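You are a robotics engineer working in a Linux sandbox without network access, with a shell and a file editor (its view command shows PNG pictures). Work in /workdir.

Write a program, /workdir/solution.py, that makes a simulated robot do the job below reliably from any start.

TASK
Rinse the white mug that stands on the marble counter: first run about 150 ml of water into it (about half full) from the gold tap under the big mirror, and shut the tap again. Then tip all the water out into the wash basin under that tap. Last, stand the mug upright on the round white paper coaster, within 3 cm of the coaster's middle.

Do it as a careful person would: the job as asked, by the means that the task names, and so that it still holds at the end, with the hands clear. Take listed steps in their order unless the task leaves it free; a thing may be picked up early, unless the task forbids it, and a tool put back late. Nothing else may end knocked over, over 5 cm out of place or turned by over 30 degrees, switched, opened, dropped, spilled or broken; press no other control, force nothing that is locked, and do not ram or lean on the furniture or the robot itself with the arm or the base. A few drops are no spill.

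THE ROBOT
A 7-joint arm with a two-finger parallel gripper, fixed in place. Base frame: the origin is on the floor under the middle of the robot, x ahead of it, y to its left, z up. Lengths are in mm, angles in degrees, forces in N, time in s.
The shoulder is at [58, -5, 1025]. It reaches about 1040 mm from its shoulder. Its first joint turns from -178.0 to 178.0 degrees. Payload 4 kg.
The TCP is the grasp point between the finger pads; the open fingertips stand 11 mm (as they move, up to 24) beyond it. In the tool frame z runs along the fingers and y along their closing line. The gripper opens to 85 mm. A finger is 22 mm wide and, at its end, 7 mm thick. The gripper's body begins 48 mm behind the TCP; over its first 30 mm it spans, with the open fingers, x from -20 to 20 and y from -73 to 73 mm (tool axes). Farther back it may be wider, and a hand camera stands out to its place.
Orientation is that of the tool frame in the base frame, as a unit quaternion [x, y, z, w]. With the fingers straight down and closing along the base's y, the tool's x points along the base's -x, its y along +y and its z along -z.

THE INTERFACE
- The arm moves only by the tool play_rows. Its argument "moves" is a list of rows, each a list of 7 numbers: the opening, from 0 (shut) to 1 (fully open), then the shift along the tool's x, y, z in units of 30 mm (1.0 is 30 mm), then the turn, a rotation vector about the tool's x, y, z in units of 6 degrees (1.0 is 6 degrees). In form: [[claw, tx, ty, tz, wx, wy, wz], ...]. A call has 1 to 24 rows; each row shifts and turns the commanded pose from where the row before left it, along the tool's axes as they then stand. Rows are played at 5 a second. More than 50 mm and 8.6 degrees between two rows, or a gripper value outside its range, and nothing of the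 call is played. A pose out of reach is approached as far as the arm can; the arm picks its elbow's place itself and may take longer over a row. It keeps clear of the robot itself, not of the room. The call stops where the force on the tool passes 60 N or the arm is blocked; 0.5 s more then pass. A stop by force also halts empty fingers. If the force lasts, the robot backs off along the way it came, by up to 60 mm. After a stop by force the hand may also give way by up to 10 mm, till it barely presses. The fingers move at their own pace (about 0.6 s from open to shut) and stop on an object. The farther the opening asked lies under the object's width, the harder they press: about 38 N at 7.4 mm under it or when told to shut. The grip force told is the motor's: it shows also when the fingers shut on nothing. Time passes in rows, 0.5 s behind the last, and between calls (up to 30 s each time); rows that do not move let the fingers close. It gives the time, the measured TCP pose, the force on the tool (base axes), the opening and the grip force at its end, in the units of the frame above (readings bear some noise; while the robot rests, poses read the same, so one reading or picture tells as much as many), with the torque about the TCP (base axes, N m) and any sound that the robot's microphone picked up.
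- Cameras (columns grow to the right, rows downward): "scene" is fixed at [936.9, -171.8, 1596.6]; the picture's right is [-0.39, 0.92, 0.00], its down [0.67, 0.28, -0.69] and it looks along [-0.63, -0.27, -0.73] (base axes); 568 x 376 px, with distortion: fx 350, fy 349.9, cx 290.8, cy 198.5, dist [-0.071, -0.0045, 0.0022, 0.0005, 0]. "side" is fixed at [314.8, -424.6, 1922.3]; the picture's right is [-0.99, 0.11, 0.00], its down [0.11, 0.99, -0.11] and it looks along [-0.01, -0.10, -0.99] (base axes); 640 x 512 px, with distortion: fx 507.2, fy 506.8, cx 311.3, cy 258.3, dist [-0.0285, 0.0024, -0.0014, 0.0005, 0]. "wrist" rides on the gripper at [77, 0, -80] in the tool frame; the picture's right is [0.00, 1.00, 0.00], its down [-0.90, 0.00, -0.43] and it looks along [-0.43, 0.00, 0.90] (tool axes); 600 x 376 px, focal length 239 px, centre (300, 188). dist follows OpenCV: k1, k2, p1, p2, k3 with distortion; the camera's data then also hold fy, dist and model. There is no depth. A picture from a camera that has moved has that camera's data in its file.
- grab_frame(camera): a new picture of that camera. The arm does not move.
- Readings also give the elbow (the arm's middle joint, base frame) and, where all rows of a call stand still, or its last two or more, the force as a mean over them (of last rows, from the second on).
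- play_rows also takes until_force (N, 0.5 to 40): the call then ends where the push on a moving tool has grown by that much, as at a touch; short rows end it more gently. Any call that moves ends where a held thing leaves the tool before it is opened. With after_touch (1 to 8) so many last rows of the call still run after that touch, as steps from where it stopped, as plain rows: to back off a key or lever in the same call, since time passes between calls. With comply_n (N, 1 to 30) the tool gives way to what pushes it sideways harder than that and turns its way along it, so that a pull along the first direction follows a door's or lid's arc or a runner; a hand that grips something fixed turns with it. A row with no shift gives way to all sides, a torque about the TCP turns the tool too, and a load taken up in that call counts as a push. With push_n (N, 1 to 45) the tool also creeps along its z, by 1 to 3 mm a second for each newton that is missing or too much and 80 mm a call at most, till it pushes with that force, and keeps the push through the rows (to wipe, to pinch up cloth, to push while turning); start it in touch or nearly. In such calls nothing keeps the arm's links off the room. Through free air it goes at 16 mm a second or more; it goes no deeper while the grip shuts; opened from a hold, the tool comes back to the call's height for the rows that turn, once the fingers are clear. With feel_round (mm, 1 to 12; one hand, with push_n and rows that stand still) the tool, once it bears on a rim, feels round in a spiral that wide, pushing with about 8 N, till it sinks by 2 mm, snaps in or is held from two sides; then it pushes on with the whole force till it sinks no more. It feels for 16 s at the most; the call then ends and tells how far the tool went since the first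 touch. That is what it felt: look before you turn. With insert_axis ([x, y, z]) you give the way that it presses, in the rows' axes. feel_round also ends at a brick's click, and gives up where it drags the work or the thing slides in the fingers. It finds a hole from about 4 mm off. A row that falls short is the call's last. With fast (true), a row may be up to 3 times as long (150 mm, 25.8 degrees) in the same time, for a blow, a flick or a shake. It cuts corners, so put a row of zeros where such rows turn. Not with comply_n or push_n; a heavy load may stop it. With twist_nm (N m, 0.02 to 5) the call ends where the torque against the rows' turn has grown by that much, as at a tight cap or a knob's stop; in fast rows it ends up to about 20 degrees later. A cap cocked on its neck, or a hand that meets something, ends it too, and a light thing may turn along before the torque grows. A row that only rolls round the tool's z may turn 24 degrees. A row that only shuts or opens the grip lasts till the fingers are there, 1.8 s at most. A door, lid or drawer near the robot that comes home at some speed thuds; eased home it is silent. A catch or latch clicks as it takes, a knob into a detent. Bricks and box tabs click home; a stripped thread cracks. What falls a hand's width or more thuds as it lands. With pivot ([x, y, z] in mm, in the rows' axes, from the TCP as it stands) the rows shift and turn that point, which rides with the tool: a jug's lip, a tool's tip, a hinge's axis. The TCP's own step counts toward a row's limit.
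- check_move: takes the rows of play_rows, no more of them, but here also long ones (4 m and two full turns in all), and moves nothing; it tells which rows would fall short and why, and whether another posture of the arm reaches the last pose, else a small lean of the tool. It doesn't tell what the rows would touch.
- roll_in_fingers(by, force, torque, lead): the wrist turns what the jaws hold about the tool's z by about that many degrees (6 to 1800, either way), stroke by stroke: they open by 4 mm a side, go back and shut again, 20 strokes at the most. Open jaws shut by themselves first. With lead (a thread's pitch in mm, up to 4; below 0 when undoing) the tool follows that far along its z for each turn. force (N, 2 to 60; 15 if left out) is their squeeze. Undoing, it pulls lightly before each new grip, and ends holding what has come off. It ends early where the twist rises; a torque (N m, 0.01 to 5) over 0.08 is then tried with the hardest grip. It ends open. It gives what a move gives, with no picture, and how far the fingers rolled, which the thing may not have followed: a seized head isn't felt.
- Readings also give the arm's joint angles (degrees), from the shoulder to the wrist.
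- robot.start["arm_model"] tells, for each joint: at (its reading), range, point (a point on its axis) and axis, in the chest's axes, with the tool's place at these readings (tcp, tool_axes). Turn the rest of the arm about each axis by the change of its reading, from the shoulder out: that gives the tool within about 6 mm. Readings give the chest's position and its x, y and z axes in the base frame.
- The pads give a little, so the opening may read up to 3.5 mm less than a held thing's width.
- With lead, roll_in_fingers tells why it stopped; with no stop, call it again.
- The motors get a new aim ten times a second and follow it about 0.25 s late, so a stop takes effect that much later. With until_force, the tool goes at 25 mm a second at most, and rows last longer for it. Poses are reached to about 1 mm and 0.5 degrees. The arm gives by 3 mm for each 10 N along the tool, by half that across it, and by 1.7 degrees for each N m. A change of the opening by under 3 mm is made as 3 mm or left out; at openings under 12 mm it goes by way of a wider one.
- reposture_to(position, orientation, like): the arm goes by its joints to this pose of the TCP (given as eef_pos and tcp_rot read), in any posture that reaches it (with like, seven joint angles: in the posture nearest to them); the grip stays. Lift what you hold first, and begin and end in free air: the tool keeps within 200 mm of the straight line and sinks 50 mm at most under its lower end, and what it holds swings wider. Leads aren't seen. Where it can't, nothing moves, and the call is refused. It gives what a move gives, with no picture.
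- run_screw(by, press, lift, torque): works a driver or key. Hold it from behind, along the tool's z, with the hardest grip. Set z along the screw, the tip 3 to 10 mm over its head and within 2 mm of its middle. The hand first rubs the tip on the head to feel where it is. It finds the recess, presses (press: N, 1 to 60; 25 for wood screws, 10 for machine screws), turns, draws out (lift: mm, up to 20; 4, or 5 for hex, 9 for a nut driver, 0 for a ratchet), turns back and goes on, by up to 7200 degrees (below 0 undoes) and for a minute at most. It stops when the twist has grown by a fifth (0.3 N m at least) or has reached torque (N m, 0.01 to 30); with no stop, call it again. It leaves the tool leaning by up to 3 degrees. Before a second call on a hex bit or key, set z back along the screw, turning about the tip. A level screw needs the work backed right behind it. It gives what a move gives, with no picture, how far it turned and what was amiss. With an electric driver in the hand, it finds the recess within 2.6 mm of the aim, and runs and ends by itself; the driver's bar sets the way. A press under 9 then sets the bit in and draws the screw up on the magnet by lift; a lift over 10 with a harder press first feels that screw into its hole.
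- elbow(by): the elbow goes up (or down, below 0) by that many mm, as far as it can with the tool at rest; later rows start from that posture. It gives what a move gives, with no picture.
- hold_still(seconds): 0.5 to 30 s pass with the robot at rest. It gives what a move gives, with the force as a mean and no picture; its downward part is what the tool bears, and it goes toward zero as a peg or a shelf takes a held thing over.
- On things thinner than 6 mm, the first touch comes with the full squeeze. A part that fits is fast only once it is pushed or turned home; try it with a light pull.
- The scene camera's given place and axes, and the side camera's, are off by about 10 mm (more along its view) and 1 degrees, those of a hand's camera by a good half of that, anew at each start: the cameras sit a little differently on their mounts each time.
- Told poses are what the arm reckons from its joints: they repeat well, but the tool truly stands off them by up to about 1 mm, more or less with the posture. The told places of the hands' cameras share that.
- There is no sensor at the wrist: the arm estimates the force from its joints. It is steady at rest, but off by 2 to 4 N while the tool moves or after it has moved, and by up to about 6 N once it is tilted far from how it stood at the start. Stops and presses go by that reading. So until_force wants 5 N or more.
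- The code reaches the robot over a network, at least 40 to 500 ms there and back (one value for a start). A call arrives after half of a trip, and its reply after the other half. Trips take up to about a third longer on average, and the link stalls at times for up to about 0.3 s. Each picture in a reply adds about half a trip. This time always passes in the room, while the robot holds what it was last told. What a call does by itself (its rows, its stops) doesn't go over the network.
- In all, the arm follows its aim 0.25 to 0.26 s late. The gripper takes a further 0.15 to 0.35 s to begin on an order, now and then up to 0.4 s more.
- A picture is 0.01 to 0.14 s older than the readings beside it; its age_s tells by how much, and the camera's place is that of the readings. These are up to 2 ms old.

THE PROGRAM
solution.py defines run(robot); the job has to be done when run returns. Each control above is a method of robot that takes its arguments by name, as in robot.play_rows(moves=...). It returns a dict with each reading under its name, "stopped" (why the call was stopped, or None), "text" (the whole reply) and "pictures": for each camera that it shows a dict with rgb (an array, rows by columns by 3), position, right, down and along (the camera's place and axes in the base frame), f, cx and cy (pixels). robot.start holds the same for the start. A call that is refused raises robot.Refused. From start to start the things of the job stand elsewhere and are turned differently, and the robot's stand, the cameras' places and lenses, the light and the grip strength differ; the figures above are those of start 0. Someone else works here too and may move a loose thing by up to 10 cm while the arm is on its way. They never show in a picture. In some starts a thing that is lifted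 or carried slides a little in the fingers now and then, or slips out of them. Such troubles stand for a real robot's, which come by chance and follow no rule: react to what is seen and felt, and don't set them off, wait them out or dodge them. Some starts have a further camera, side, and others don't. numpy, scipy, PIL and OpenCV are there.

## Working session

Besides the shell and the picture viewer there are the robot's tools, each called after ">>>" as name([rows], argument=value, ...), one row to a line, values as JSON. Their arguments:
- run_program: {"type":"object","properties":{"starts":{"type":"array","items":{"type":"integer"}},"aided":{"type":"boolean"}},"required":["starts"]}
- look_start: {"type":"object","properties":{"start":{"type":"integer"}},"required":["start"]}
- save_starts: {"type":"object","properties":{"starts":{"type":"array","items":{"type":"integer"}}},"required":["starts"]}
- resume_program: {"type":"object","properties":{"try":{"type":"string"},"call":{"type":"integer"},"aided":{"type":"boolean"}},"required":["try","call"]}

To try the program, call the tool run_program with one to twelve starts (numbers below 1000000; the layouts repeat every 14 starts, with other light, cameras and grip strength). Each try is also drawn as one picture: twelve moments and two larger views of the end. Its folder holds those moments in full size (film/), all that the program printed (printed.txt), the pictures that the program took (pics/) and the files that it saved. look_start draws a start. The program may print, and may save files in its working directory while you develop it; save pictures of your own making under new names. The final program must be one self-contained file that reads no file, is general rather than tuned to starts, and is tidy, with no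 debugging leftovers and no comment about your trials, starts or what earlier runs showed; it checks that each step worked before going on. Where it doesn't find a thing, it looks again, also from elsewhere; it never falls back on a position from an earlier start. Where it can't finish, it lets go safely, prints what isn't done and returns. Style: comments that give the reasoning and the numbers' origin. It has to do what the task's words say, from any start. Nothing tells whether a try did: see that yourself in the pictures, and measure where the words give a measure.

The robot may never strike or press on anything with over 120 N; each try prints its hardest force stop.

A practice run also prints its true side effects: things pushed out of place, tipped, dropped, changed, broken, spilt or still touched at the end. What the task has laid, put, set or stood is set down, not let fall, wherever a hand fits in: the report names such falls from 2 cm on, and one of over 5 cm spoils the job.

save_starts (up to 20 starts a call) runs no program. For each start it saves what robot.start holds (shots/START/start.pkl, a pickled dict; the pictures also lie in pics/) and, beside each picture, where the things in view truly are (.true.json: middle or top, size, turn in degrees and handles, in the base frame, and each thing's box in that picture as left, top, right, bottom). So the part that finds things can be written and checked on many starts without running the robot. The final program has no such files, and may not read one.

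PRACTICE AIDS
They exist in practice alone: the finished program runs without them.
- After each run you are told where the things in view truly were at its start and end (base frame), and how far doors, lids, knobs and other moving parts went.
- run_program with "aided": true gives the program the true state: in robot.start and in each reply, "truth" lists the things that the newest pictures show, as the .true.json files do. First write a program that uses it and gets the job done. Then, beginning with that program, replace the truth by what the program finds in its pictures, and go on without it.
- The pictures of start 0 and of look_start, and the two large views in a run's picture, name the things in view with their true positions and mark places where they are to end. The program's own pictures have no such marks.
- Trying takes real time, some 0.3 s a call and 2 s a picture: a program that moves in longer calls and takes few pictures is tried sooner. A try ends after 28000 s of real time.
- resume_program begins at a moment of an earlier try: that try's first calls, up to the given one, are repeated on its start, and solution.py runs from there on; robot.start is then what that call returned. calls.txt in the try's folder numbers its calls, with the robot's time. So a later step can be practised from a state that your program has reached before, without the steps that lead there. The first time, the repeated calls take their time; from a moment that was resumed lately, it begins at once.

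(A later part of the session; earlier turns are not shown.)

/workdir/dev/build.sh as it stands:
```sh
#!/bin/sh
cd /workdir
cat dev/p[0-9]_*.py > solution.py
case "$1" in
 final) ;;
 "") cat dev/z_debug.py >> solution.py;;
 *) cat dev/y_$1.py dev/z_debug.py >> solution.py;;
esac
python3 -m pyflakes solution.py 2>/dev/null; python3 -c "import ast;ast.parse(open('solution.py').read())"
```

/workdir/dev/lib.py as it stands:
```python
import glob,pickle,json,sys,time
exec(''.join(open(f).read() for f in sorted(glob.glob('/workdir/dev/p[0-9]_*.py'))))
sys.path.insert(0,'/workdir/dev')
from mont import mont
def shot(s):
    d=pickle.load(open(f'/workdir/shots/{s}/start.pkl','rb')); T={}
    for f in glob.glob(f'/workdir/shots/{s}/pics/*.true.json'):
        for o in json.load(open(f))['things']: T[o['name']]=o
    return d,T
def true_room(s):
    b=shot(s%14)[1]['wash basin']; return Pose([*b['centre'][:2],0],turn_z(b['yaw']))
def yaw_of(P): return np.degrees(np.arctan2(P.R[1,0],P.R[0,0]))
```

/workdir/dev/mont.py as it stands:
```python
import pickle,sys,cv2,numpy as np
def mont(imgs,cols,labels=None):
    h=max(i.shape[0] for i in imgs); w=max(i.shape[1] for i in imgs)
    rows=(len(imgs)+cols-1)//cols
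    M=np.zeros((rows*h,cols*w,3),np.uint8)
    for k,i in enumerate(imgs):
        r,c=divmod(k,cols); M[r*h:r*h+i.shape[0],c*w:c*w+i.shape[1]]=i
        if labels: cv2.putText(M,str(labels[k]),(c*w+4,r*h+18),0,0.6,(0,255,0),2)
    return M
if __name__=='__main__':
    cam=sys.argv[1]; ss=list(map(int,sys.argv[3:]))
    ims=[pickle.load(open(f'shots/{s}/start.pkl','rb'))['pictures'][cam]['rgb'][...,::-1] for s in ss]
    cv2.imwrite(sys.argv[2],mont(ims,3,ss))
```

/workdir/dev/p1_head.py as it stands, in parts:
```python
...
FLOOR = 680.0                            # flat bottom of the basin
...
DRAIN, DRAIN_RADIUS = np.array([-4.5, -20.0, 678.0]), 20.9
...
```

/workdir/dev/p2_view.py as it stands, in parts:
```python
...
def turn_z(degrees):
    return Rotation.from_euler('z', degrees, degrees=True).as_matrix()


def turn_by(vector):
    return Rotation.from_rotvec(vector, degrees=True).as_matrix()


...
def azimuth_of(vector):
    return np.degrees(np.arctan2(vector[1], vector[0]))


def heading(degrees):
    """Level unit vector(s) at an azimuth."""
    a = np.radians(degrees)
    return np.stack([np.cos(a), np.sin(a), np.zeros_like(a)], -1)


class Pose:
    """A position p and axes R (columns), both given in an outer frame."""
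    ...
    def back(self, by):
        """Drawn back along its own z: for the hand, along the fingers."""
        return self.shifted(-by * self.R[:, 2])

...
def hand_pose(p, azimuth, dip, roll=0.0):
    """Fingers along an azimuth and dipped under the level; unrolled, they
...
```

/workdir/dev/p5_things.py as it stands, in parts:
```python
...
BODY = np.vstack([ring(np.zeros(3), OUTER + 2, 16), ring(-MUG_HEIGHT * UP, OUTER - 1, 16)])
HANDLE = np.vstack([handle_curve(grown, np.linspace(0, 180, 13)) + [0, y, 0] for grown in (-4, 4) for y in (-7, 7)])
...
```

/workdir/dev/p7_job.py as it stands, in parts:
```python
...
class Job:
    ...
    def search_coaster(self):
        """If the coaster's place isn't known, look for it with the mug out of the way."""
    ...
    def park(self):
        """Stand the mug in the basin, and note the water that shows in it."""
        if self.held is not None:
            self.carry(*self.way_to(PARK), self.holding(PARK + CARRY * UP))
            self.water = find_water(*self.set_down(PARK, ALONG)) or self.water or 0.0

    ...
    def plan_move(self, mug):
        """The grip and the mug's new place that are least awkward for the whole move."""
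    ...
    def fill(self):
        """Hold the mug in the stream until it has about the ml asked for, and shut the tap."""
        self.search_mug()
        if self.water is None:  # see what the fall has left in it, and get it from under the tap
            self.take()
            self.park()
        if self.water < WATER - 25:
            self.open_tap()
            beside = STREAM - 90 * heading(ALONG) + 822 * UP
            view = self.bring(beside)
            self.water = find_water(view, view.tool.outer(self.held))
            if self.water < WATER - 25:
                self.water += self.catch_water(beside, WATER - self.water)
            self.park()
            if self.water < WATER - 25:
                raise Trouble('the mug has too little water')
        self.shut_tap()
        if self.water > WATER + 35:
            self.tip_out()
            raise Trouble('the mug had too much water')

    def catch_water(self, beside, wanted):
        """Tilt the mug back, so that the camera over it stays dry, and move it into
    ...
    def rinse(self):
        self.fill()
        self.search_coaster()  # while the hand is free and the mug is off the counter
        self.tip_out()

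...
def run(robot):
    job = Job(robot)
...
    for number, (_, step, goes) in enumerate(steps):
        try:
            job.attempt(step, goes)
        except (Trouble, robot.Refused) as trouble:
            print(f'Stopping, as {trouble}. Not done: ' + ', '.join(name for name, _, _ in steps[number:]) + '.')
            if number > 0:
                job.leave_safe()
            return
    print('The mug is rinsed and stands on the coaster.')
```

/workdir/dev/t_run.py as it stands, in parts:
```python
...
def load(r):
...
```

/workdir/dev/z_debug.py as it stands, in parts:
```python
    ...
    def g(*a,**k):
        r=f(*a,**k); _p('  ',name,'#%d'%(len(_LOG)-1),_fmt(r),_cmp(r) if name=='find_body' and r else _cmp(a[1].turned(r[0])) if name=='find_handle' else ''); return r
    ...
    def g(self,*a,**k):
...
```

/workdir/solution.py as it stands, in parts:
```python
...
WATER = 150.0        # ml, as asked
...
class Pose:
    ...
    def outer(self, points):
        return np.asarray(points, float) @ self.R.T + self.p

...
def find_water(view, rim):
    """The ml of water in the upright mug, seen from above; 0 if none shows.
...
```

```bash
cd /workdir && t=$(grep "> catch_water" runs/022_start11/trace.txt | head -1 | cut -d' ' -f1); awk -v a=$t '$1>=a-2 && $1<=a+135' runs/022_start11/trace.txt | grep -E "hold_|water|TRUE #|held-nom|!|turn_knob" | sed -E 's/ +/ /g; s/\. / /g' | cut -c1-150
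```

```text
170.7 TRUE #18 mug [ 93.2 -27.9 822.5] h-1 tilt 0
170.7 held-nominal (f,s,u) [-1 0.1 1 ] w 78.4
170.7 find_water #18 0.000 
170.7 > catch_water [ 95.6 -28.8 822 ] 150.000
177.2 hold_ 0 [ 14.2 0.8 798.4] az160 F [-0.84, -4.09, -3.39] w 78.4 21.9 q [-111, 68, -14, 83, -74, 58, 146] 
178.8 hold_ 0 [ 14.2 0.8 798.4] az160 F [-0.85, -4.06, -3.62] w 78.4 21.7 q [-111, 68, -14, 83, -74, 58, 146] 
180.4 hold_ 0 [ 14.1 0.8 798.3] az160 F [-0.83, -4.03, -3.88] w 78.4 22.1 q [-111, 68, -14, 83, -74, 58, 146] 
181.9 hold_ 0 [ 14.1 0.8 798.3] az160 F [-0.8, -4.03, -4.12] w 78.4 21.4 q [-111, 68, -14, 83, -74, 58, 146] 
183.1 hold_ 0 [ 14.1 0.8 798.2] az160 F [-0.79, -4.08, -4.33] w 78.4 21.8 q [-111, 68, -14, 83, -74, 58, 146] 
186.5 < catch_water 147.006 knob 19.3
190.7 TRUE #19 mug [ -56.8 -118.9 809.5] h-1 tilt 0
190.7 held-nominal (f,s,u) [-0.9 0 1.1] w 78.4
196.8 find_water #19 123.252 
196.8 ! fill the mug has too little water
214.4 TRUE #20 mug [ -57.8 -118.9 774.5] h-1 tilt 0
216.2 TRUE #21 mug [ -57.8 -118.9 774.5] h-1 tilt 0
217.6 TRUE #22 mug [ -57.8 -118.9 774.5] h-1 tilt 0
221.2 TRUE #23 mug [ -57.8 -118.9 774.5] h-1 tilt 0
224.7 held-nominal (f,s,u) [-0.4 -0.2 -0.5] w 78.4
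227.7 TRUE #24 mug [ 94.2 -28.9 821.5] h-1 tilt 0
227.7 held-nominal (f,s,u) [-0.8 -0.2 0.7] w 78.4
227.7 find_water #24 129.003 
232.1 TRUE #25 mug [ -56.8 -119.9 808.5] h-1 tilt 0
232.1 held-nominal (f,s,u) [-0.9 0 0.2] w 78.4
238.4 find_water #25 123.659 
238.4 ! fill the mug has too little water
239.9 TRUE #26 mug [ -56.8 -119.2 774.5] h-0 tilt 0
241.5 TRUE #27 mug [ -56.8 -119.2 774.5] h-0 tilt 0
242.9 TRUE #28 mug [ -56.8 -119.2 774.5] h-0 tilt 0
246.5 TRUE #29 mug [ -56.8 -119.2 774.5] h-0 tilt 0
250.0 held-nominal (f,s,u) [ 0 -0.7 -0.3] w 78.4
253.0 TRUE #30 mug [ 93.2 -29.3 822.5] h-0 tilt 0
253.0 held-nominal (f,s,u) [-0.8 0.3 0.7] w 78.4
253.0 find_water #30 123.692 
253.0 > catch_water [ 95.6 -28.8 822 ] 26.308
260.0 < catch_water 21.000 knob 19.3
264.2 TRUE #31 mug [ -57.8 -119.2 808.5] h-0 tilt 0
264.2 held-nominal (f,s,u) [-0.6 -0.3 0.6] w 78.4
270.3 find_water #31 144.965 
270.3 > turn_knob -5 0.600
```

```bash
cd /workdir && python3 - <<'E'
p='dev/p7_job.py'; s=open(p).read()
old='''            self.water = find_water(view, view.tool.outer(self.held))
            if self.water < WATER - 25:
                self.water += self.catch_water(beside, WATER - self.water)
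            self.park()
            if self.water < WATER - 25:
'''
new='''            self.water = find_water(view, view.tool.outer(self.held))
            if self.water < WATER - 12:  # the shortest dip into the stream brings 20 ml
                self.water += self.catch_water(beside, WATER - self.water)
            reckoned = self.water
            self.park()
            # Clock and picture are each good for about 10 ml; if they disagree, the picture counts.
            if abs(self.water - reckoned) < 30:
                self.water = (self.water + reckoned) / 2
            if self.water < WATER - 25:
'''
assert old in s; s=s.replace(old,new); open(p,'w').write(s)
E
dev/build.sh final; python3 -m pyflakes solution.py; wc solution.py; awk 'length>120{print FILENAME": "FNR": "length}' solution.py; grep -n -i -E "debug|trial|start [0-9]|earlier|truth|todo|pickle|open\(" solution.py; python3 - <<'E'
import ast,re
s=open('/workdir/solution.py').read(); t=ast.parse(s)
names=set()
for n in ast.walk(t):
    if isinstance(n,(ast.FunctionDef,ast.ClassDef)): names.add(n.name)
for n in t.body:
    if isinstance(n,ast.Assign):
        for x in ast.walk(n.targets[0]):
            if isinstance(x,ast.Name): names.add(x.id)
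for n in sorted(names):
    if len(re.findall(r'\b'+n+r'\b',s))<2 and not n.startswith('__'): print('unused',n)
E
```

```text
 1492  9361 72677 solution.py
python3.13: No module named pyflakes
```

```bash
cd /workdir && python3 - <<'E'
p='dev/p7_job.py'; s=open(p).read()
old='''        self.fill()
        self.search_coaster()'''
new='''        self.fill()
        print(f'The mug holds about {self.water:.0f} ml and the tap is shut.')
        self.search_coaster()'''
assert old in s; s=s.replace(old,new)
old='''        except (Trouble, robot.Refused) as trouble:
            print(f'Stopping, as'''
new='''        except Exception as trouble:  # whatever it is, the tap must not be left running
            print(f'Stopping, as'''
assert old in s; s=s.replace(old,new)
open(p,'w').write(s)
E
dev/build.sh final; tail -50 solution.py; cp solution.py dev/final_v1.py
```

```text
            if self.coaster is None:
                raise Trouble('the coaster is not where it was')
            moved = np.linalg.norm(self.coaster - before)
            if moved < 7 and distance == 150:
                break
            distance = 150 if moved < 15 else 200
        self.set_down(self.coaster + MUG_HEIGHT * UP, azimuth)

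        # From a slant, the coaster's near part shows around the mug's foot.
        for aside in (0, -25):
            self.arm.go(hand_for(self.rim - 170 * heading(azimuth + aside) + 75 * UP, azimuth + aside))
            view, _ = self.see_mug()
            self.coaster = find_coaster_under(without_mug(view, Pose(self.rim, turn_z(self.handle))), self.rim)
            if self.coaster is not None and np.linalg.norm((self.coaster - self.rim)[:2]) < 15:
                return self.rise()
        raise Trouble('the mug is not in the middle of the coaster')

    # ------------------------------------------------------------ when things go wrong

    def attempt(self, step, goes):
        for go in range(goes):
            try:
                return step()
            except Trouble as trouble:
                if go == goes - 1:
                    raise
                print(f'Trying again, as {trouble}.')

    def leave_safe(self):
        """Stand the mug down, shut the tap and lift the hand, as far as each still works."""
        for step in (self.park, self.shut_tap, self.rise):
            try:
                self.attempt(step, 2)
            except (Trouble, self.robot.Refused) as trouble:
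                print(f'Could not leave things safe: {trouble}.')


def run(robot):
    job = Job(robot)
    steps = [('find the washstand', job.find_room, 2), ('rinse the mug', job.rinse, 10),
             ('stand the mug on the coaster', job.place, 6)]
    for number, (_, step, goes) in enumerate(steps):
        try:
            job.attempt(step, goes)
        except Exception as trouble:  # whatever it is, the tap must not be left running
            print(f'Stopping, as {trouble}. Not done: ' + ', '.join(name for name, _, _ in steps[number:]) + '.')
            if number > 0:
                job.leave_safe()
            return
    print('The mug is rinsed and stands on the coaster.')
```

>>> run_program(starts=[100,101,102,103,104,105,106,107,108,109,110,111])

```text
start 100: the program ran to its end; ended at 213 s after 108 calls; force stops 0; side effects: none; picture: runs/023_start100/film.png
truly, at the start (base frame, mm): mug middle [515.0, 567.0, 867.0], turned -90.0 degrees; wash basin middle [674.0, 221.0, 601.0], turned -90.0 degrees; right coaster top [595.0, 692.0, 820.0], turned -127.0 degrees
truly, at the end (base frame, mm): mug middle [595.0, 676.0, 868.0], turned -90.0 degrees; wash basin middle [674.0, 221.0, 601.0], turned -90.0 degrees; right coaster top [595.0, 692.0, 820.0], turned -127.0 degrees; paper coaster middle [595.0, 692.0, 820.0], turned -147.0 degrees; polishing cloth middle [821.0, 692.0, 919.0], its own corners [[912.0, 799.0, 921.0], [914.0, 584.0, 921.0], [909.0, 579.0, 918.0], [949.0, 821.0, 918.0]], 54% lying open; drinking glass middle [546.0, 870.0, 864.0], turned -90.0 degrees; bamboo box drawer middle [802.0, 704.0, 853.0], slid to 0.0 (shut 0.0, open 150.0)
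truly, parts that move: bamboo box drawer slides from 0 (shut) to 150 (open) mm: 0 at the start, 0 to 0 on the way, 0 at the end; basin tap knob turns from 0 (shut) to 90 (open) degrees: 0 at the start, 0 to 18.6 on the way, 0 at the end; wash basin stopper turns from 0 (shut) to 90 (open) degrees: 90 at the start, 90 to 90 on the way, 90 at the end
The mug holds about 145 ml and the tap is shut.
The mug is rinsed and stands on the coaster.

start 101: the program ran to its end; ended at 211 s after 109 calls; force stops 0; side effects: none; picture: runs/023_start101/film.png
truly, at the start (base frame, mm): mug middle [643.0, -325.0, 867.0], turned 180.0 degrees; wash basin middle [271.0, -574.0, 601.0], turned 180.0 degrees; right coaster top [752.0, -493.0, 820.0], turned -22.0 degrees
truly, at the end (base frame, mm): mug middle [738.0, -495.0, 868.0], turned -176.0 degrees; wash basin middle [271.0, -574.0, 601.0], turned 180.0 degrees; right coaster top [752.0, -493.0, 820.0], turned -22.0 degrees; paper coaster middle [752.0, -493.0, 820.0], turned -43.0 degrees; drinking glass middle [920.0, -334.0, 864.0], turned 180.0 degrees; polishing cloth middle [742.0, -721.0, 919.0], its own corners [[849.0, -813.0, 921.0], [634.0, -814.0, 921.0], [629.0, -810.0, 918.0], [871.0, -849.0, 918.0]], 54% lying open; bamboo box drawer middle [754.0, -702.0, 853.0], slid to 0.0 (shut 0.0, open 150.0)
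truly, parts that move: basin tap knob turns from 0 (shut) to 90 (open) degrees: 0 at the start, 0 to 18.2 on the way, 0 at the end; bamboo box drawer slides from 0 (shut) to 150 (open) mm: 0 at the start, 0 to 0 on the way, 0 at the end; wash basin stopper turns from 0 (shut) to 90 (open) degrees: 90 at the start, 90 to 90 on the way, 90 at the end; top supply drawer slides from 0 (shut) to 360 (open) mm: 0 at the start, 0 to 0 on the way, 0 at the end; left cleaning cupboard door turns from 0 (shut) to 100 (open) degrees: 0 at the start, 0 to 0 on the way, 0 at the end; top narrow drawer slides from 0 (shut) to 360 (open) mm: 0 at the start, 0 to 0 on the way, 0 at the end
The mug holds about 151 ml and the tap is shut.
The mug is rinsed and stands on the coaster.

start 102: the program ran to its end; ended at 200 s after 105 calls; force stops 0; side effects: none; picture: runs/023_start102/film.png
truly, at the start (base frame, mm): mug middle [726.0, -500.0, 867.0], turned 180.0 degrees; wash basin middle [271.0, -674.0, 601.0], turned -180.0 degrees; right coaster top [608.0, -643.0, 820.0], turned 1.0 degrees
truly, at the end (base frame, mm): mug middle [593.0, -644.0, 868.0], turned -175.0 degrees; wash basin middle [271.0, -674.0, 601.0], turned -180.0 degrees; right coaster top [608.0, -643.0, 820.0], turned 1.0 degrees; paper coaster middle [608.0, -643.0, 820.0], turned -20.0 degrees; soap dish middle [420.0, -825.0, 826.0], turned 162.0 degrees; guest soap middle [422.0, -834.0, 835.0], turned -150.0 degrees
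truly, parts that move: basin tap knob turns from 0 (shut) to 90 (open) degrees: 0 at the start, 0 to 18.6 on the way, 0 at the end; bamboo box drawer slides from 0 (shut) to 150 (open) mm: 0 at the start, 0 to 0 on the way, 0 at the end; wash basin stopper turns from 0 (shut) to 90 (open) degrees: 90 at the start, 90 to 90 on the way, 90 at the end
The mug holds about 139 ml and the tap is shut.
The mug is rinsed and stands on the coaster.

start 103: the program ran to its end; ended at 388 s after 211 calls; force stops 0; side effects: none; picture: runs/023_start103/film.png
truly, at the start (base frame, mm): mug middle [624.0, -493.0, 867.0], turned 180.0 degrees; wash basin middle [221.0, -674.0, 601.0], turned 180.0 degrees; right coaster top [647.0, -593.0, 820.0], turned -163.0 degrees
truly, at the end (base frame, mm): mug middle [631.0, -597.0, 868.0], turned -175.0 degrees; wash basin middle [221.0, -674.0, 601.0], turned 180.0 degrees; right coaster top [647.0, -593.0, 820.0], turned -163.0 degrees; paper coaster middle [647.0, -593.0, 820.0], turned 176.0 degrees; polishing cloth middle [692.0, -821.0, 919.0], its own corners [[799.0, -913.0, 921.0], [584.0, -914.0, 921.0], [579.0, -910.0, 918.0], [821.0, -949.0, 918.0]], 54% lying open
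truly, parts that move: bamboo box drawer slides from 0 (shut) to 150 (open) mm: 0 at the start, 0 to 0 on the way, 0 at the end; basin tap knob turns from 0 (shut) to 90 (open) degrees: 0 at the start, 0 to 18 on the way, 0.1 at the end; wash basin stopper turns from 0 (shut) to 90 (open) degrees: 90 at the start, 90 to 90 on the way, 90 at the end; top supply drawer slides from 0 (shut) to 360 (open) mm: 0 at the start, 0 to 0 on the way, 0 at the end; left cleaning cupboard door turns from 0 (shut) to 100 (open) degrees: 0 at the start, 0 to 0 on the way, 0 at the end; top narrow drawer slides from 0 (shut) to 360 (open) mm: 0 at the start, 0 to 0 on the way, 0 at the end
Trying again, as the mug was moved.
Trying again, as the mug slipped out of the fingers.
The mug holds about 142 ml and the tap is shut.
Trying again, as the mug is not in the middle of the coaster.
The mug is rinsed and stands on the coaster.

start 104: the program ran to its end; ended at 216 s after 110 calls; force stops 0; side effects: none; picture: runs/023_start104/film.png
truly, at the start (base frame, mm): mug middle [684.0, -480.0, 867.0], turned 180.0 degrees; wash basin middle [221.0, -674.0, 601.0], turned -180.0 degrees; right coaster top [576.0, -648.0, 820.0], turned -87.0 degrees
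truly, at the end (base frame, mm): mug middle [562.0, -645.0, 868.0], turned 164.0 degrees; wash basin middle [221.0, -674.0, 601.0], turned -180.0 degrees; right coaster top [576.0, -648.0, 820.0], turned -87.0 degrees; paper coaster middle [576.0, -648.0, 820.0], turned -108.0 degrees
truly, parts that move: bamboo box drawer slides from 0 (shut) to 150 (open) mm: 0 at the start, 0 to 0 on the way, 0 at the end; basin tap knob turns from 0 (shut) to 90 (open) degrees: 0 at the start, 0 to 18.7 on the way, 0.1 at the end; wash basin stopper turns from 0 (shut) to 90 (open) degrees: 90 at the start, 90 to 90 on the way, 90 at the end
Trying again, as the mug is not where it was.
The mug holds about 153 ml and the tap is shut.
The mug is rinsed and stands on the coaster.

start 105: the program ran to its end; ended at 508 s after 260 calls; force stops 0; side effects: none; picture: runs/023_start105/film.png
truly, at the start (base frame, mm): mug middle [840.0, -237.0, 867.0], turned 180.0 degrees; wash basin middle [321.0, -574.0, 601.0], turned 180.0 degrees; right coaster top [754.0, -412.0, 820.0], turned 166.0 degrees; basin tap knob middle [210.0, -748.0, 879.0], turned to 0.0 degrees (shut 0.0, open 90.0)
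truly, at the end (base frame, mm): mug middle [746.0, -432.0, 868.0], turned -173.0 degrees; wash basin middle [321.0, -574.0, 601.0], turned 180.0 degrees; right coaster top [755.0, -425.0, 820.0], turned 165.0 degrees; paper coaster middle [755.0, -425.0, 820.0], turned 144.0 degrees; polishing cloth middle [792.0, -721.0, 919.0], its own corners [[899.0, -813.0, 921.0], [684.0, -814.0, 921.0], [679.0, -810.0, 918.0], [921.0, -849.0, 918.0]], 54% lying open
truly, parts that move: basin tap knob turns from 0 (shut) to 90 (open) degrees: 0 at the start, 0 to 18.9 on the way, 0 at the end; bamboo box drawer slides from 0 (shut) to 150 (open) mm: 0 at the start, 0 to 0 on the way, 0 at the end; wash basin stopper turns from 0 (shut) to 90 (open) degrees: 90 at the start, 90 to 90 on the way, 90 at the end; top supply drawer slides from 0 (shut) to 360 (open) mm: 0 at the start, 0 to 0 on the way, 0 at the end; left cleaning cupboard door turns from 0 (shut) to 100 (open) degrees: 0 at the start, 0 to 0 on the way, 0 at the end; right cleaning cupboard door turns from 0 (shut) to 100 (open) degrees: 0 at the start, 0 to 0 on the way, 0 at the end; top narrow drawer slides from 0 (shut) to 360 (open) mm: 0 at the start, 0 to 0 on the way, 0 at the end
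Trying again, as the mug slipped out of the fingers.
Trying again, as the mug slipped out of the fingers.
The mug holds about 166 ml and the tap is shut.
The mug is rinsed and stands on the coaster.

start 106: the program ran to its end; ended at 212 s after 107 calls; force stops 0; side effects: none; picture: runs/023_start106/film.png
truly, at the start (base frame, mm): mug middle [531.0, 231.0, 867.0], turned -90.0 degrees; wash basin middle [574.0, -79.0, 601.0], turned -90.0 degrees; right coaster top [442.0, 464.0, 820.0], turned 22.0 degrees; polishing cloth middle [721.0, 392.0, 919.0], its own corners [[812.0, 499.0, 921.0], [814.0, 284.0, 921.0], [809.0, 279.0, 918.0], [849.0, 521.0, 918.0]], 54% lying open; bamboo box drawer middle [702.0, 404.0, 853.0], slid to 0.0 (shut 0.0, open 150.0); guest soap middle [734.0, 72.0, 835.0], turned -60.0 degrees; soap dish middle [725.0, 70.0, 826.0], turned -108.0 degrees; paper coaster middle [442.0, 464.0, 820.0], turned 2.0 degrees; bamboo box middle [740.0, 404.0, 868.0], turned -90.0 degrees
truly, at the end (base frame, mm): mug middle [449.0, 458.0, 868.0], turned -84.0 degrees; wash basin middle [574.0, -79.0, 601.0], turned -90.0 degrees; right coaster top [442.0, 464.0, 820.0], turned 22.0 degrees; paper coaster middle [442.0, 464.0, 820.0], turned 2.0 degrees; polishing cloth middle [721.0, 392.0, 919.0], its own corners [[812.0, 499.0, 921.0], [814.0, 284.0, 921.0], [809.0, 279.0, 918.0], [849.0, 521.0, 918.0]], 54% lying open; drinking glass middle [390.0, 617.0, 864.0], turned -90.0 degrees; bamboo box drawer middle [702.0, 404.0, 853.0], slid to 0.0 (shut 0.0, open 150.0)
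truly, parts that move: bamboo box drawer slides from 0 (shut) to 150 (open) mm: 0 at the start, 0 to 0 on the way, 0 at the end; basin tap knob turns from 0 (shut) to 90 (open) degrees: 0 at the start, 0 to 18.6 on the way, 0.1 at the end; wash basin stopper turns from 0 (shut) to 90 (open) degrees: 90 at the start, 90 to 90 on the way, 90 at the end
The mug holds about 164 ml and the tap is shut.
The mug is rinsed and stands on the coaster.

start 107: the program ran to its end; ended at 197 s after 105 calls; force stops 0; side effects: none; picture: runs/023_start107/film.png
truly, at the start (base frame, mm): mug middle [672.0, -608.0, 867.0], turned 180.0 degrees; wash basin middle [271.0, -674.0, 601.0], turned 180.0 degrees; right coaster top [658.0, -501.0, 820.0], turned -45.0 degrees
truly, at the end (base frame, mm): mug middle [644.0, -502.0, 868.0], turned -176.0 degrees; wash basin middle [271.0, -674.0, 601.0], turned 180.0 degrees; right coaster top [658.0, -501.0, 820.0], turned -45.0 degrees; paper coaster middle [658.0, -501.0, 820.0], turned -65.0 degrees
truly, parts that move: bamboo box drawer slides from 0 (shut) to 150 (open) mm: 0 at the start, 0 to 0 on the way, 0 at the end; basin tap knob turns from 0 (shut) to 90 (open) degrees: 0 at the start, 0 to 18.8 on the way, 0 at the end; wash basin stopper turns from 0 (shut) to 90 (open) degrees: 90 at the start, 90 to 90 on the way, 90 at the end
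The mug holds about 150 ml and the tap is shut.
The mug is rinsed and stands on the coaster.

start 108: the program ran to its end; ended at 202 s after 104 calls; force stops 0; side effects: none; picture: runs/023_start108/film.png
truly, at the start (base frame, mm): mug middle [535.0, -354.0, 867.0], turned 180.0 degrees; wash basin middle [171.0, -624.0, 601.0], turned -180.0 degrees; right coaster top [669.0, -486.0, 820.0], turned -170.0 degrees
truly, at the end (base frame, mm): mug middle [652.0, -488.0, 868.0], turned -175.0 degrees; wash basin middle [171.0, -624.0, 601.0], turned -180.0 degrees; right coaster top [669.0, -486.0, 820.0], turned -170.0 degrees; paper coaster middle [669.0, -486.0, 820.0], turned 169.0 degrees; polishing cloth middle [642.0, -771.0, 919.0], its own corners [[749.0, -862.0, 921.0], [535.0, -864.0, 921.0], [530.0, -859.0, 918.0], [772.0, -899.0, 918.0]], 54% lying open; bamboo box drawer middle [655.0, -752.0, 853.0], slid to 0.0 (shut 0.0, open 150.0); drinking glass middle [866.0, -440.0, 864.0], turned 180.0 degrees
truly, parts that move: bamboo box drawer slides from 0 (shut) to 150 (open) mm: 0 at the start, 0 to 0 on the way, 0 at the end; basin tap knob turns from 0 (shut) to 90 (open) degrees: 0 at the start, 0 to 18.7 on the way, 0 at the end; wash basin stopper turns from 0 (shut) to 90 (open) degrees: 90 at the start, 90 to 90 on the way, 90 at the end; top supply drawer slides from 0 (shut) to 360 (open) mm: 0 at the start, 0 to 0 on the way, 0 at the end
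The mug holds about 145 ml and the tap is shut.
The mug is rinsed and stands on the coaster.

start 109: the program ran to its end; ended at 338 s after 126 calls; force stops 0; side effects: mug tipped; mug was dropped, not set down; mug was let fall 13 cm into its place; picture: runs/023_start109/film.png
truly, at the start (base frame, mm): mug middle [668.0, -293.0, 867.0], turned 180.0 degrees; wash basin middle [221.0, -624.0, 601.0], turned 180.0 degrees; right coaster top [691.0, -579.0, 820.0], turned -156.0 degrees
truly, at the end (base frame, mm): mug middle [323.0, -460.0, 711.0], turned -98.0 degrees; wash basin middle [221.0, -624.0, 601.0], turned 180.0 degrees; right coaster top [691.0, -579.0, 820.0], turned -156.0 degrees; paper coaster middle [691.0, -579.0, 820.0], turned -177.0 degrees; soap dish middle [370.0, -775.0, 826.0], turned 162.0 degrees; guest soap middle [372.0, -784.0, 835.0], turned -150.0 degrees; polishing cloth middle [692.0, -771.0, 919.0], its own corners [[799.0, -863.0, 921.0], [584.0, -864.0, 921.0], [579.0, -860.0, 918.0], [821.0, -899.0, 918.0]], 54% lying open
truly, parts that move: bamboo box drawer slides from 0 (shut) to 150 (open) mm: 0 at the start, 0 to 0 on the way, 0 at the end; basin tap knob turns from 0 (shut) to 90 (open) degrees: 0 at the start, 0 to 18.5 on the way, -0 at the end; wash basin stopper turns from 0 (shut) to 90 (open) degrees: 90 at the start, 90 to 90 on the way, 90 at the end; top supply drawer slides from 0 (shut) to 360 (open) mm: 0 at the start, 0 to 0 on the way, 0 at the end
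Trying again, as the mug slipped out of the fingers.
Trying again, as the hand has no room at the mug.
Trying again, as the hand has no room at the mug.
Trying again, as the hand has no room at the mug.
Trying again, as the hand has no room at the mug.
Trying again, as the hand has no room at the mug.
Trying again, as the hand has no room at the mug.
Trying again, as the hand has no room at the mug.
Trying again, as the hand has no room at the mug.
Stopping, as the hand has no room at the mug. Not done: rinse the mug, stand the mug on the coaster.

start 110: the program ran to its end; ended at 316 s after 175 calls; force stops 0; side effects: none; picture: runs/023_start110/film.png
truly, at the start (base frame, mm): mug middle [413.0, 435.0, 867.0], turned -90.0 degrees; wash basin middle [624.0, 71.0, 601.0], turned -90.0 degrees; right coaster top [597.0, 583.0, 820.0], turned 21.0 degrees
truly, at the end (base frame, mm): mug middle [590.0, 567.0, 868.0], turned -121.0 degrees; wash basin middle [624.0, 71.0, 601.0], turned -90.0 degrees; right coaster top [597.0, 583.0, 820.0], turned 21.0 degrees; paper coaster middle [597.0, 583.0, 820.0], turned 0.0 degrees; drinking glass middle [488.0, 720.0, 864.0], turned -90.0 degrees; polishing cloth middle [771.0, 542.0, 919.0], its own corners [[862.0, 649.0, 921.0], [864.0, 434.0, 921.0], [859.0, 429.0, 918.0], [899.0, 671.0, 918.0]], 54% lying open; bamboo box drawer middle [752.0, 554.0, 853.0], slid to 0.0 (shut 0.0, open 150.0)
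truly, parts that move: bamboo box drawer slides from 0 (shut) to 150 (open) mm: 0 at the start, 0 to 0 on the way, 0 at the end; basin tap knob turns from 0 (shut) to 90 (open) degrees: 0 at the start, 0 to 18.5 on the way, 0 at the end; wash basin stopper turns from 0 (shut) to 90 (open) degrees: 90 at the start, 90 to 90 on the way, 90 at the end
Trying again, as the mug was moved.
The mug holds about 146 ml and the tap is shut.
Trying again, as the mug slipped out of the fingers.
The mug holds about 140 ml and the tap is shut.
The mug is rinsed and stands on the coaster.

start 111: the program ran to its end; ended at 324 s after 146 calls; force stops 0; side effects: none; picture: runs/023_start111/film.png
truly, at the start (base frame, mm): mug middle [643.0, -428.0, 867.0], turned 180.0 degrees; wash basin middle [221.0, -624.0, 601.0], turned 180.0 degrees; right coaster top [628.0, -571.0, 820.0], turned -92.0 degrees
truly, at the end (base frame, mm): mug middle [620.0, -576.0, 868.0], turned -174.0 degrees; wash basin middle [221.0, -624.0, 601.0], turned 180.0 degrees; right coaster top [628.0, -571.0, 820.0], turned -92.0 degrees; paper coaster middle [628.0, -571.0, 820.0], turned -113.0 degrees
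truly, parts that move: bamboo box drawer slides from 0 (shut) to 150 (open) mm: 0 at the start, 0 to 0 on the way, 0 at the end; basin tap knob turns from 0 (shut) to 90 (open) degrees: 0 at the start, 0 to 18.7 on the way, 0.1 at the end; wash basin stopper turns from 0 (shut) to 90 (open) degrees: 90 at the start, 90 to 90 on the way, 90 at the end
Trying again, as the mug is not where it was.
Trying again, as the mug is not where it was.
The mug holds about 158 ml and the tap is shut.
The mug is rinsed and stands on the coaster.
```

View /workdir/runs/023_start109/film.png

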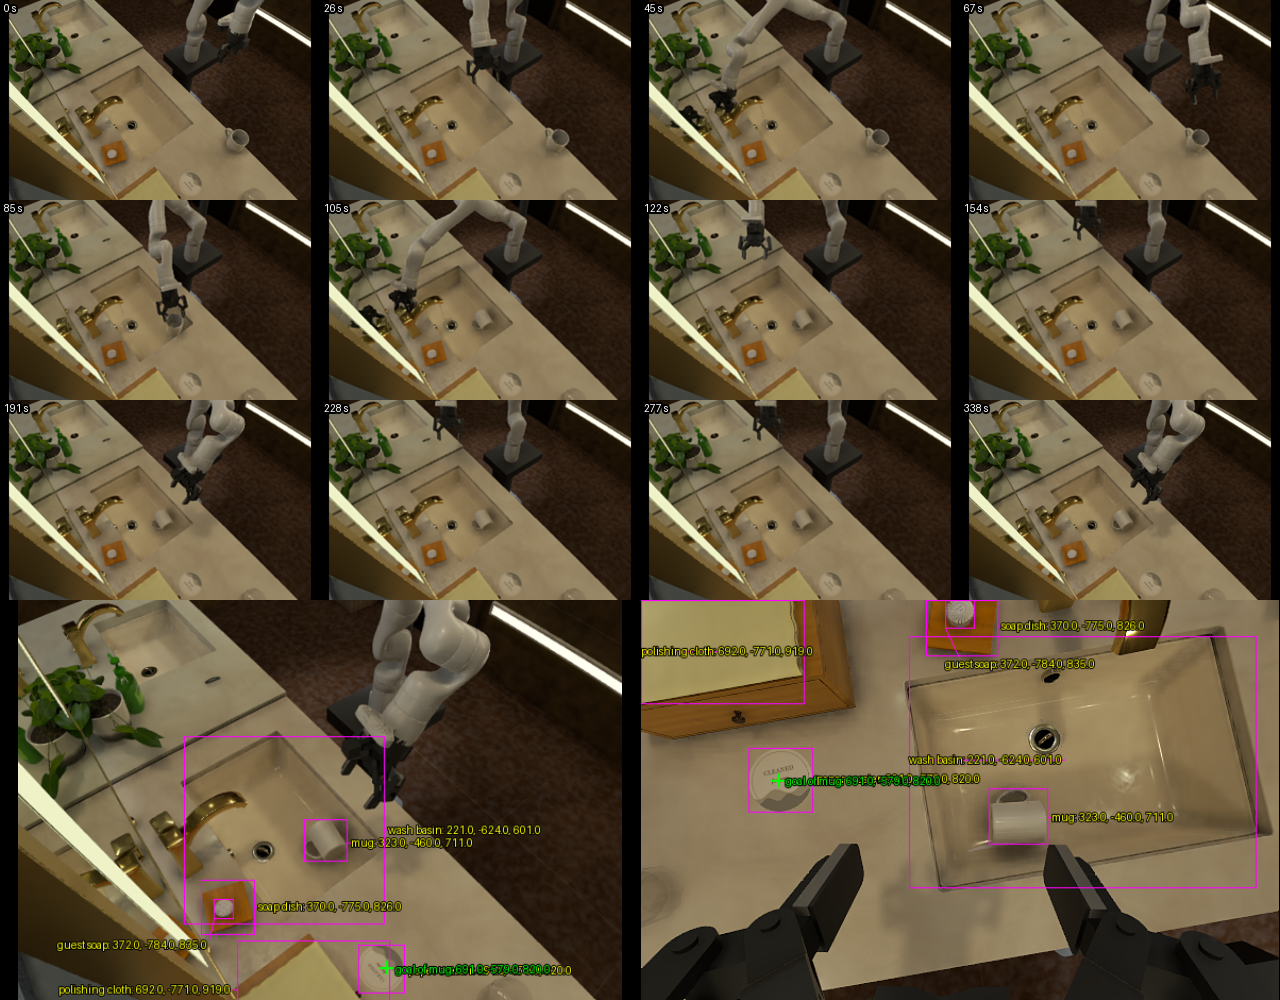

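```bash
cd /workdir; ls runs/023_start109 runs/023_start109/pics | head -70 | tr '\n' ' '; echo; sed -n 40,75p runs/023_start109/calls.txt | cut -c1-200
```

```text
runs/023_start109: calls.txt film film.png pics printed.txt solution.py  runs/023_start109/pics: 000_scene.json 000_scene.png 000_side.json 000_side.png 000_wrist.json 000_wrist.png 006_wrist.json 006_wrist.png 009_wrist.json 009_wrist.png 011_wrist.json 011_wrist.png 014_wrist.json 014_wrist.png 030_wrist.json 030_wrist.png 035_wrist.json 035_wrist.png 037_wrist.json 037_wrist.png 040_wrist.json 040_wrist.png 042_wrist.json 042_wrist.png 070_wrist.json 070_wrist.png 074_wrist.json 074_wrist.png 076_wrist.json 076_wrist.png 079_wrist.json 079_wrist.png 081_wrist.json 081_wrist.png 084_wrist.json 084_wrist.png 086_wrist.json 086_wrist.png 088_wrist.json 088_wrist.png 091_wrist.json 091_wrist.png 094_wrist.json 094_wrist.png 096_wrist.json 096_wrist.png 098_wrist.json 098_wrist.png 101_wrist.json 101_wrist.png 104_wrist.json 104_wrist.png 106_wrist.json 106_wrist.png 108_wrist.json 108_wrist.png 111_wrist.json 111_wrist.png 114_wrist.json 114_wrist.png 116_wrist.json 
40 94.6 s elbow
41 96.9 s play_rows
42 99.3 s reposture_to
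43 101.9 s play_rows
44 104.5 s play_rows
45 106.0 s play_rows
46 108.3 s play_rows
47 109.9 s play_rows
48 111.7 s elbow
49 114.6 s play_rows
50 116.0 s play_rows
51 122.3 s reposture_to
52 124.1 s play_rows
53 124.4 s grab_frame
54 126.5 s play_rows
55 128.9 s reposture_to
56 129.2 s grab_frame
57 132.9 s reposture_to
58 133.2 s grab_frame
59 136.3 s reposture_to
60 136.7 s grab_frame
61 141.3 s reposture_to
62 141.5 s grab_frame
63 153.7 s reposture_to
64 154.1 s grab_frame
65 157.8 s reposture_to
66 158.1 s grab_frame
67 161.3 s reposture_to
68 161.6 s grab_frame
69 166.2 s reposture_to
70 166.5 s grab_frame
71 178.7 s reposture_to
72 179.1 s grab_frame
73 182.8 s reposture_to
74 183.2 s grab_frame
75 186.3 s reposture_to
```

```bash
cd /workdir && cat dev/t_plan.py; echo ------; cat dev/y_drop.py; echo -----; sed -n 25,40p runs/023_start109/calls.txt; cat runs/023_start109/pics/070_wrist.json | head -c 900; ls runs/023_start109/pics/*.png | wc -l
```

```text
from lib import *
class R: 
    start=shot(0)[0]
print(len(all_grips()))
rng=np.random.default_rng(1)
def frames():
    k=rng.choice(['lying','lying','lying','down','up','tilt','counter'])
    x,y=rng.uniform(-165,165),rng.uniform(-175,0); a=rng.uniform(0,360)
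    if k=='lying': return k,hand_pose([x,y,FLOOR+39],a,0,rng.choice([-115,115])).back(-47.5)
    if k=='counter': return k,hand_pose([rng.uniform(-600,-320),rng.uniform(-300,-40),COUNTER+39],a,0,rng.choice([-115,115])).back(-47.5)
    if k=='down': return k,Pose([x,y,FLOOR],turn_z(a)@turn_by([180,0,0]))
    if k=='up': return k,Pose([x,y,FLOOR+95],turn_z(a))
    b=rng.uniform(0,360); return k,hand_pose([*(DRAIN[:2]+33*heading(b)[:2]),737],b,-66,a).back(-47.5)
from collections import Counter
C=Counter()
for n in range(int(sys.argv[1])):
    s=n%14; job=Job(R); job.arm.room=true_room(s); k,m=frames(); t=time.time()
    try:
        g,r=job.plan_move(m); res='up%+.0f'%abs(wrap(azimuth_of(r.R[:,0])-340)) if r.R[2,2]>.9 else 'lay'
    except Trouble as e: res='NONE'; print(s,k,m.outer([0,0,-47.5]).round(),m.R[:,2].round(1))
    C[k,res]+=1; C['t']+=time.time()-t
print(sorted(C.items(),key=str))
------

# ======== drop practice ========
def run(robot):
    import random
    job=Job(robot); arm=job.arm; job.find_room()
    rnd=random.Random(int(robot.start['eef_pos'][0]*10+robot.start['joint angles'][3]*100))
    for n in range(3):
        kind=KINDS[(n+rnd.randrange(len(KINDS)))%len(KINDS)] if False else rnd.choice(KINDS)
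        print('DROP',kind); _p('DROP',kind)
        try:
            job.attempt(lambda:(job.search_mug(),job.take()),5)
            if kind=='edge':
                rim=np.array([rnd.uniform(-250,-170),rnd.uniform(-170,-110),940.]); job.carry(*job.way_to(rim),job.holding(rim))
            elif kind=='fill':
                beside = STREAM - 90 * heading(ALONG) + 822 * UP; job.bring(beside); job.carry(job.holding(beside,dip=22)); job.carry(job.holding(beside+rnd.choice((40,78))*heading(ALONG),dip=22))
            elif kind=='pour':
                job.bring(np.array([-60.0, -130.0, 850.0]))
                poses=[hand_pose(arm.pose.p, ALONG, dip, roll) for dip, roll in ((DIP, 0), (43, 60), (35, 105), (25, 132), (18, 155))]
                job.carry(*poses[1:rnd.choice((2,3,4,5))],turn=8)
            arm.grip(1.0); arm.rest(1.0); job.rim=job.held=job.handle=None
            job.attempt(lambda:(job.search_mug(),job.take()),4)
            print('recovered',arm.reading['t'])
        except Trouble as e:
            print('FAILED',e); break
    job.leave_safe()
KINDS=['edge','edge','fill','pour','pour']
-----
25 68.4 s play_rows
26 68.7 s grab_frame
27 70.7 s play_rows
28 71.0 s grab_frame
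29 72.7 s play_rows
30 73.0 s grab_frame
31 77.1 s play_rows
32 77.4 s grab_frame
33 79.5 s play_rows
34 81.9 s play_rows
35 84.9 s play_rows
36 88.3 s elbow
37 90.0 s play_rows
38 91.3 s hold_still
39 93.3 s play_rows
40 94.6 s elbow
{"position": [83.8, -539.3, 1088.5], "right": [-0.6432, -0.7656, -0.0033], "down": [-0.6636, 0.5596, -0.4965], "along": [0.382, -0.3172, -0.8681], "f": 238.8, "cx": 300.0, "cy": 188.0, "age_s": 0.031}49
```

```bash
cd /workdir && cat > dev/t_gap.py <<'E'
from lib import *
class R: 
    start=shot(0)[0]
rng=np.random.default_rng(int(sys.argv[2]))
def frames():
  while True:
    k=rng.choice(['lying','lying','lying','lying','down','up','up','tilt'])
    x,y=rng.uniform(-195,100),rng.uniform(-200,10); a=rng.uniform(0,360)
    if k=='lying': m=hand_pose([x,y,FLOOR+39],a,0,rng.choice([-115,115])).back(-47.5)
    if k=='down': m=Pose([x,y,FLOOR],turn_z(a)@turn_by([180,0,0]))
    if k=='up': m=Pose([x,y,FLOOR+95],turn_z(a))
    if k=='tilt': b=rng.uniform(0,360); m=hand_pose([*(DRAIN[:2]+33*heading(b)[:2]),737],b,-66,a).back(-47.5)
    P=m.outer(np.vstack([BODY,HANDLE]))
    if P[:,0].min()>-238 and P[:,1].min()>-240 and P[:,1].max()<62: return k,m
from collections import Counter
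C=Counter(); out=[]
for n in range(int(sys.argv[1])):
    s=n%14; job=Job(R); job.arm.room=true_room(s); k,m=frames(); t=time.time()
    try: g,r=job.plan_move(m); res='ok'
    except Trouble as e: res='NONE'; out.append((s,k,m.p,m.R))
    C[k,res]+=1; C['t']+=time.time()-t
print(sorted(C.items(),key=str)); pickle.dump(out,open(f'/workdir/dev/gaps{sys.argv[2]}.pkl','wb'))
E
cd dev; (python3 t_gap.py 250 1 & python3 t_gap.py 250 2; wait); python3 - <<'E'
from lib import *
G=pickle.load(open('gaps1.pkl','rb'))+pickle.load(open('gaps2.pkl','rb'))
for s,k,p,R in sorted(G,key=lambda g:g[1])[::2]:
    m=Pose(p,R); print(s,k,m.outer([0,0,-47.5]).round()[:2],'axis',round(azimuth_of(R[:,2])),'handle',round(azimuth_of(R[:,0])),end=' | ')
E
```

```text
[('t', 132.28251671791077), ((np.str_('down'), 'NONE'), 2), ((np.str_('down'), 'ok'), 33), ((np.str_('lying'), 'NONE'), 12), ((np.str_('lying'), 'ok'), 113), ((np.str_('tilt'), 'ok'), 32), ((np.str_('up'), 'ok'), 58)]
[('t', 132.72205805778503), ((np.str_('down'), 'NONE'), 1), ((np.str_('down'), 'ok'), 38), ((np.str_('lying'), 'NONE'), 6), ((np.str_('lying'), 'ok'), 108), ((np.str_('tilt'), 'NONE'), 1), ((np.str_('tilt'), 'ok'), 27), ((np.str_('up'), 'NONE'), 2), ((np.str_('up'), 'ok'), 67)]
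12 down [-176. -189.] axis -14 handle 76 | 13 down [-160. -142.] axis -174 handle -84 | 5 lying [-158.  -46.] axis 68 handle -22 | 9 lying [ 79. -19.] axis 110 handle 20 | 3 lying [ 96. -10.] axis -168 handle -78 | 9 lying [73.  2.] axis 21 handle -69 | 0 lying [-183.  -53.] axis 102 handle 12 | 5 lying [-106.   -1.] axis 39 handle -51 | 9 lying [-159.  -29.] axis -113 handle -23 | 4 lying [-21.  -2.] axis -162 handle -72 | 8 lying [-178. -119.] axis -97 handle -7 | 5 up [-188. -186.] axis 0 handle -13 | 
```

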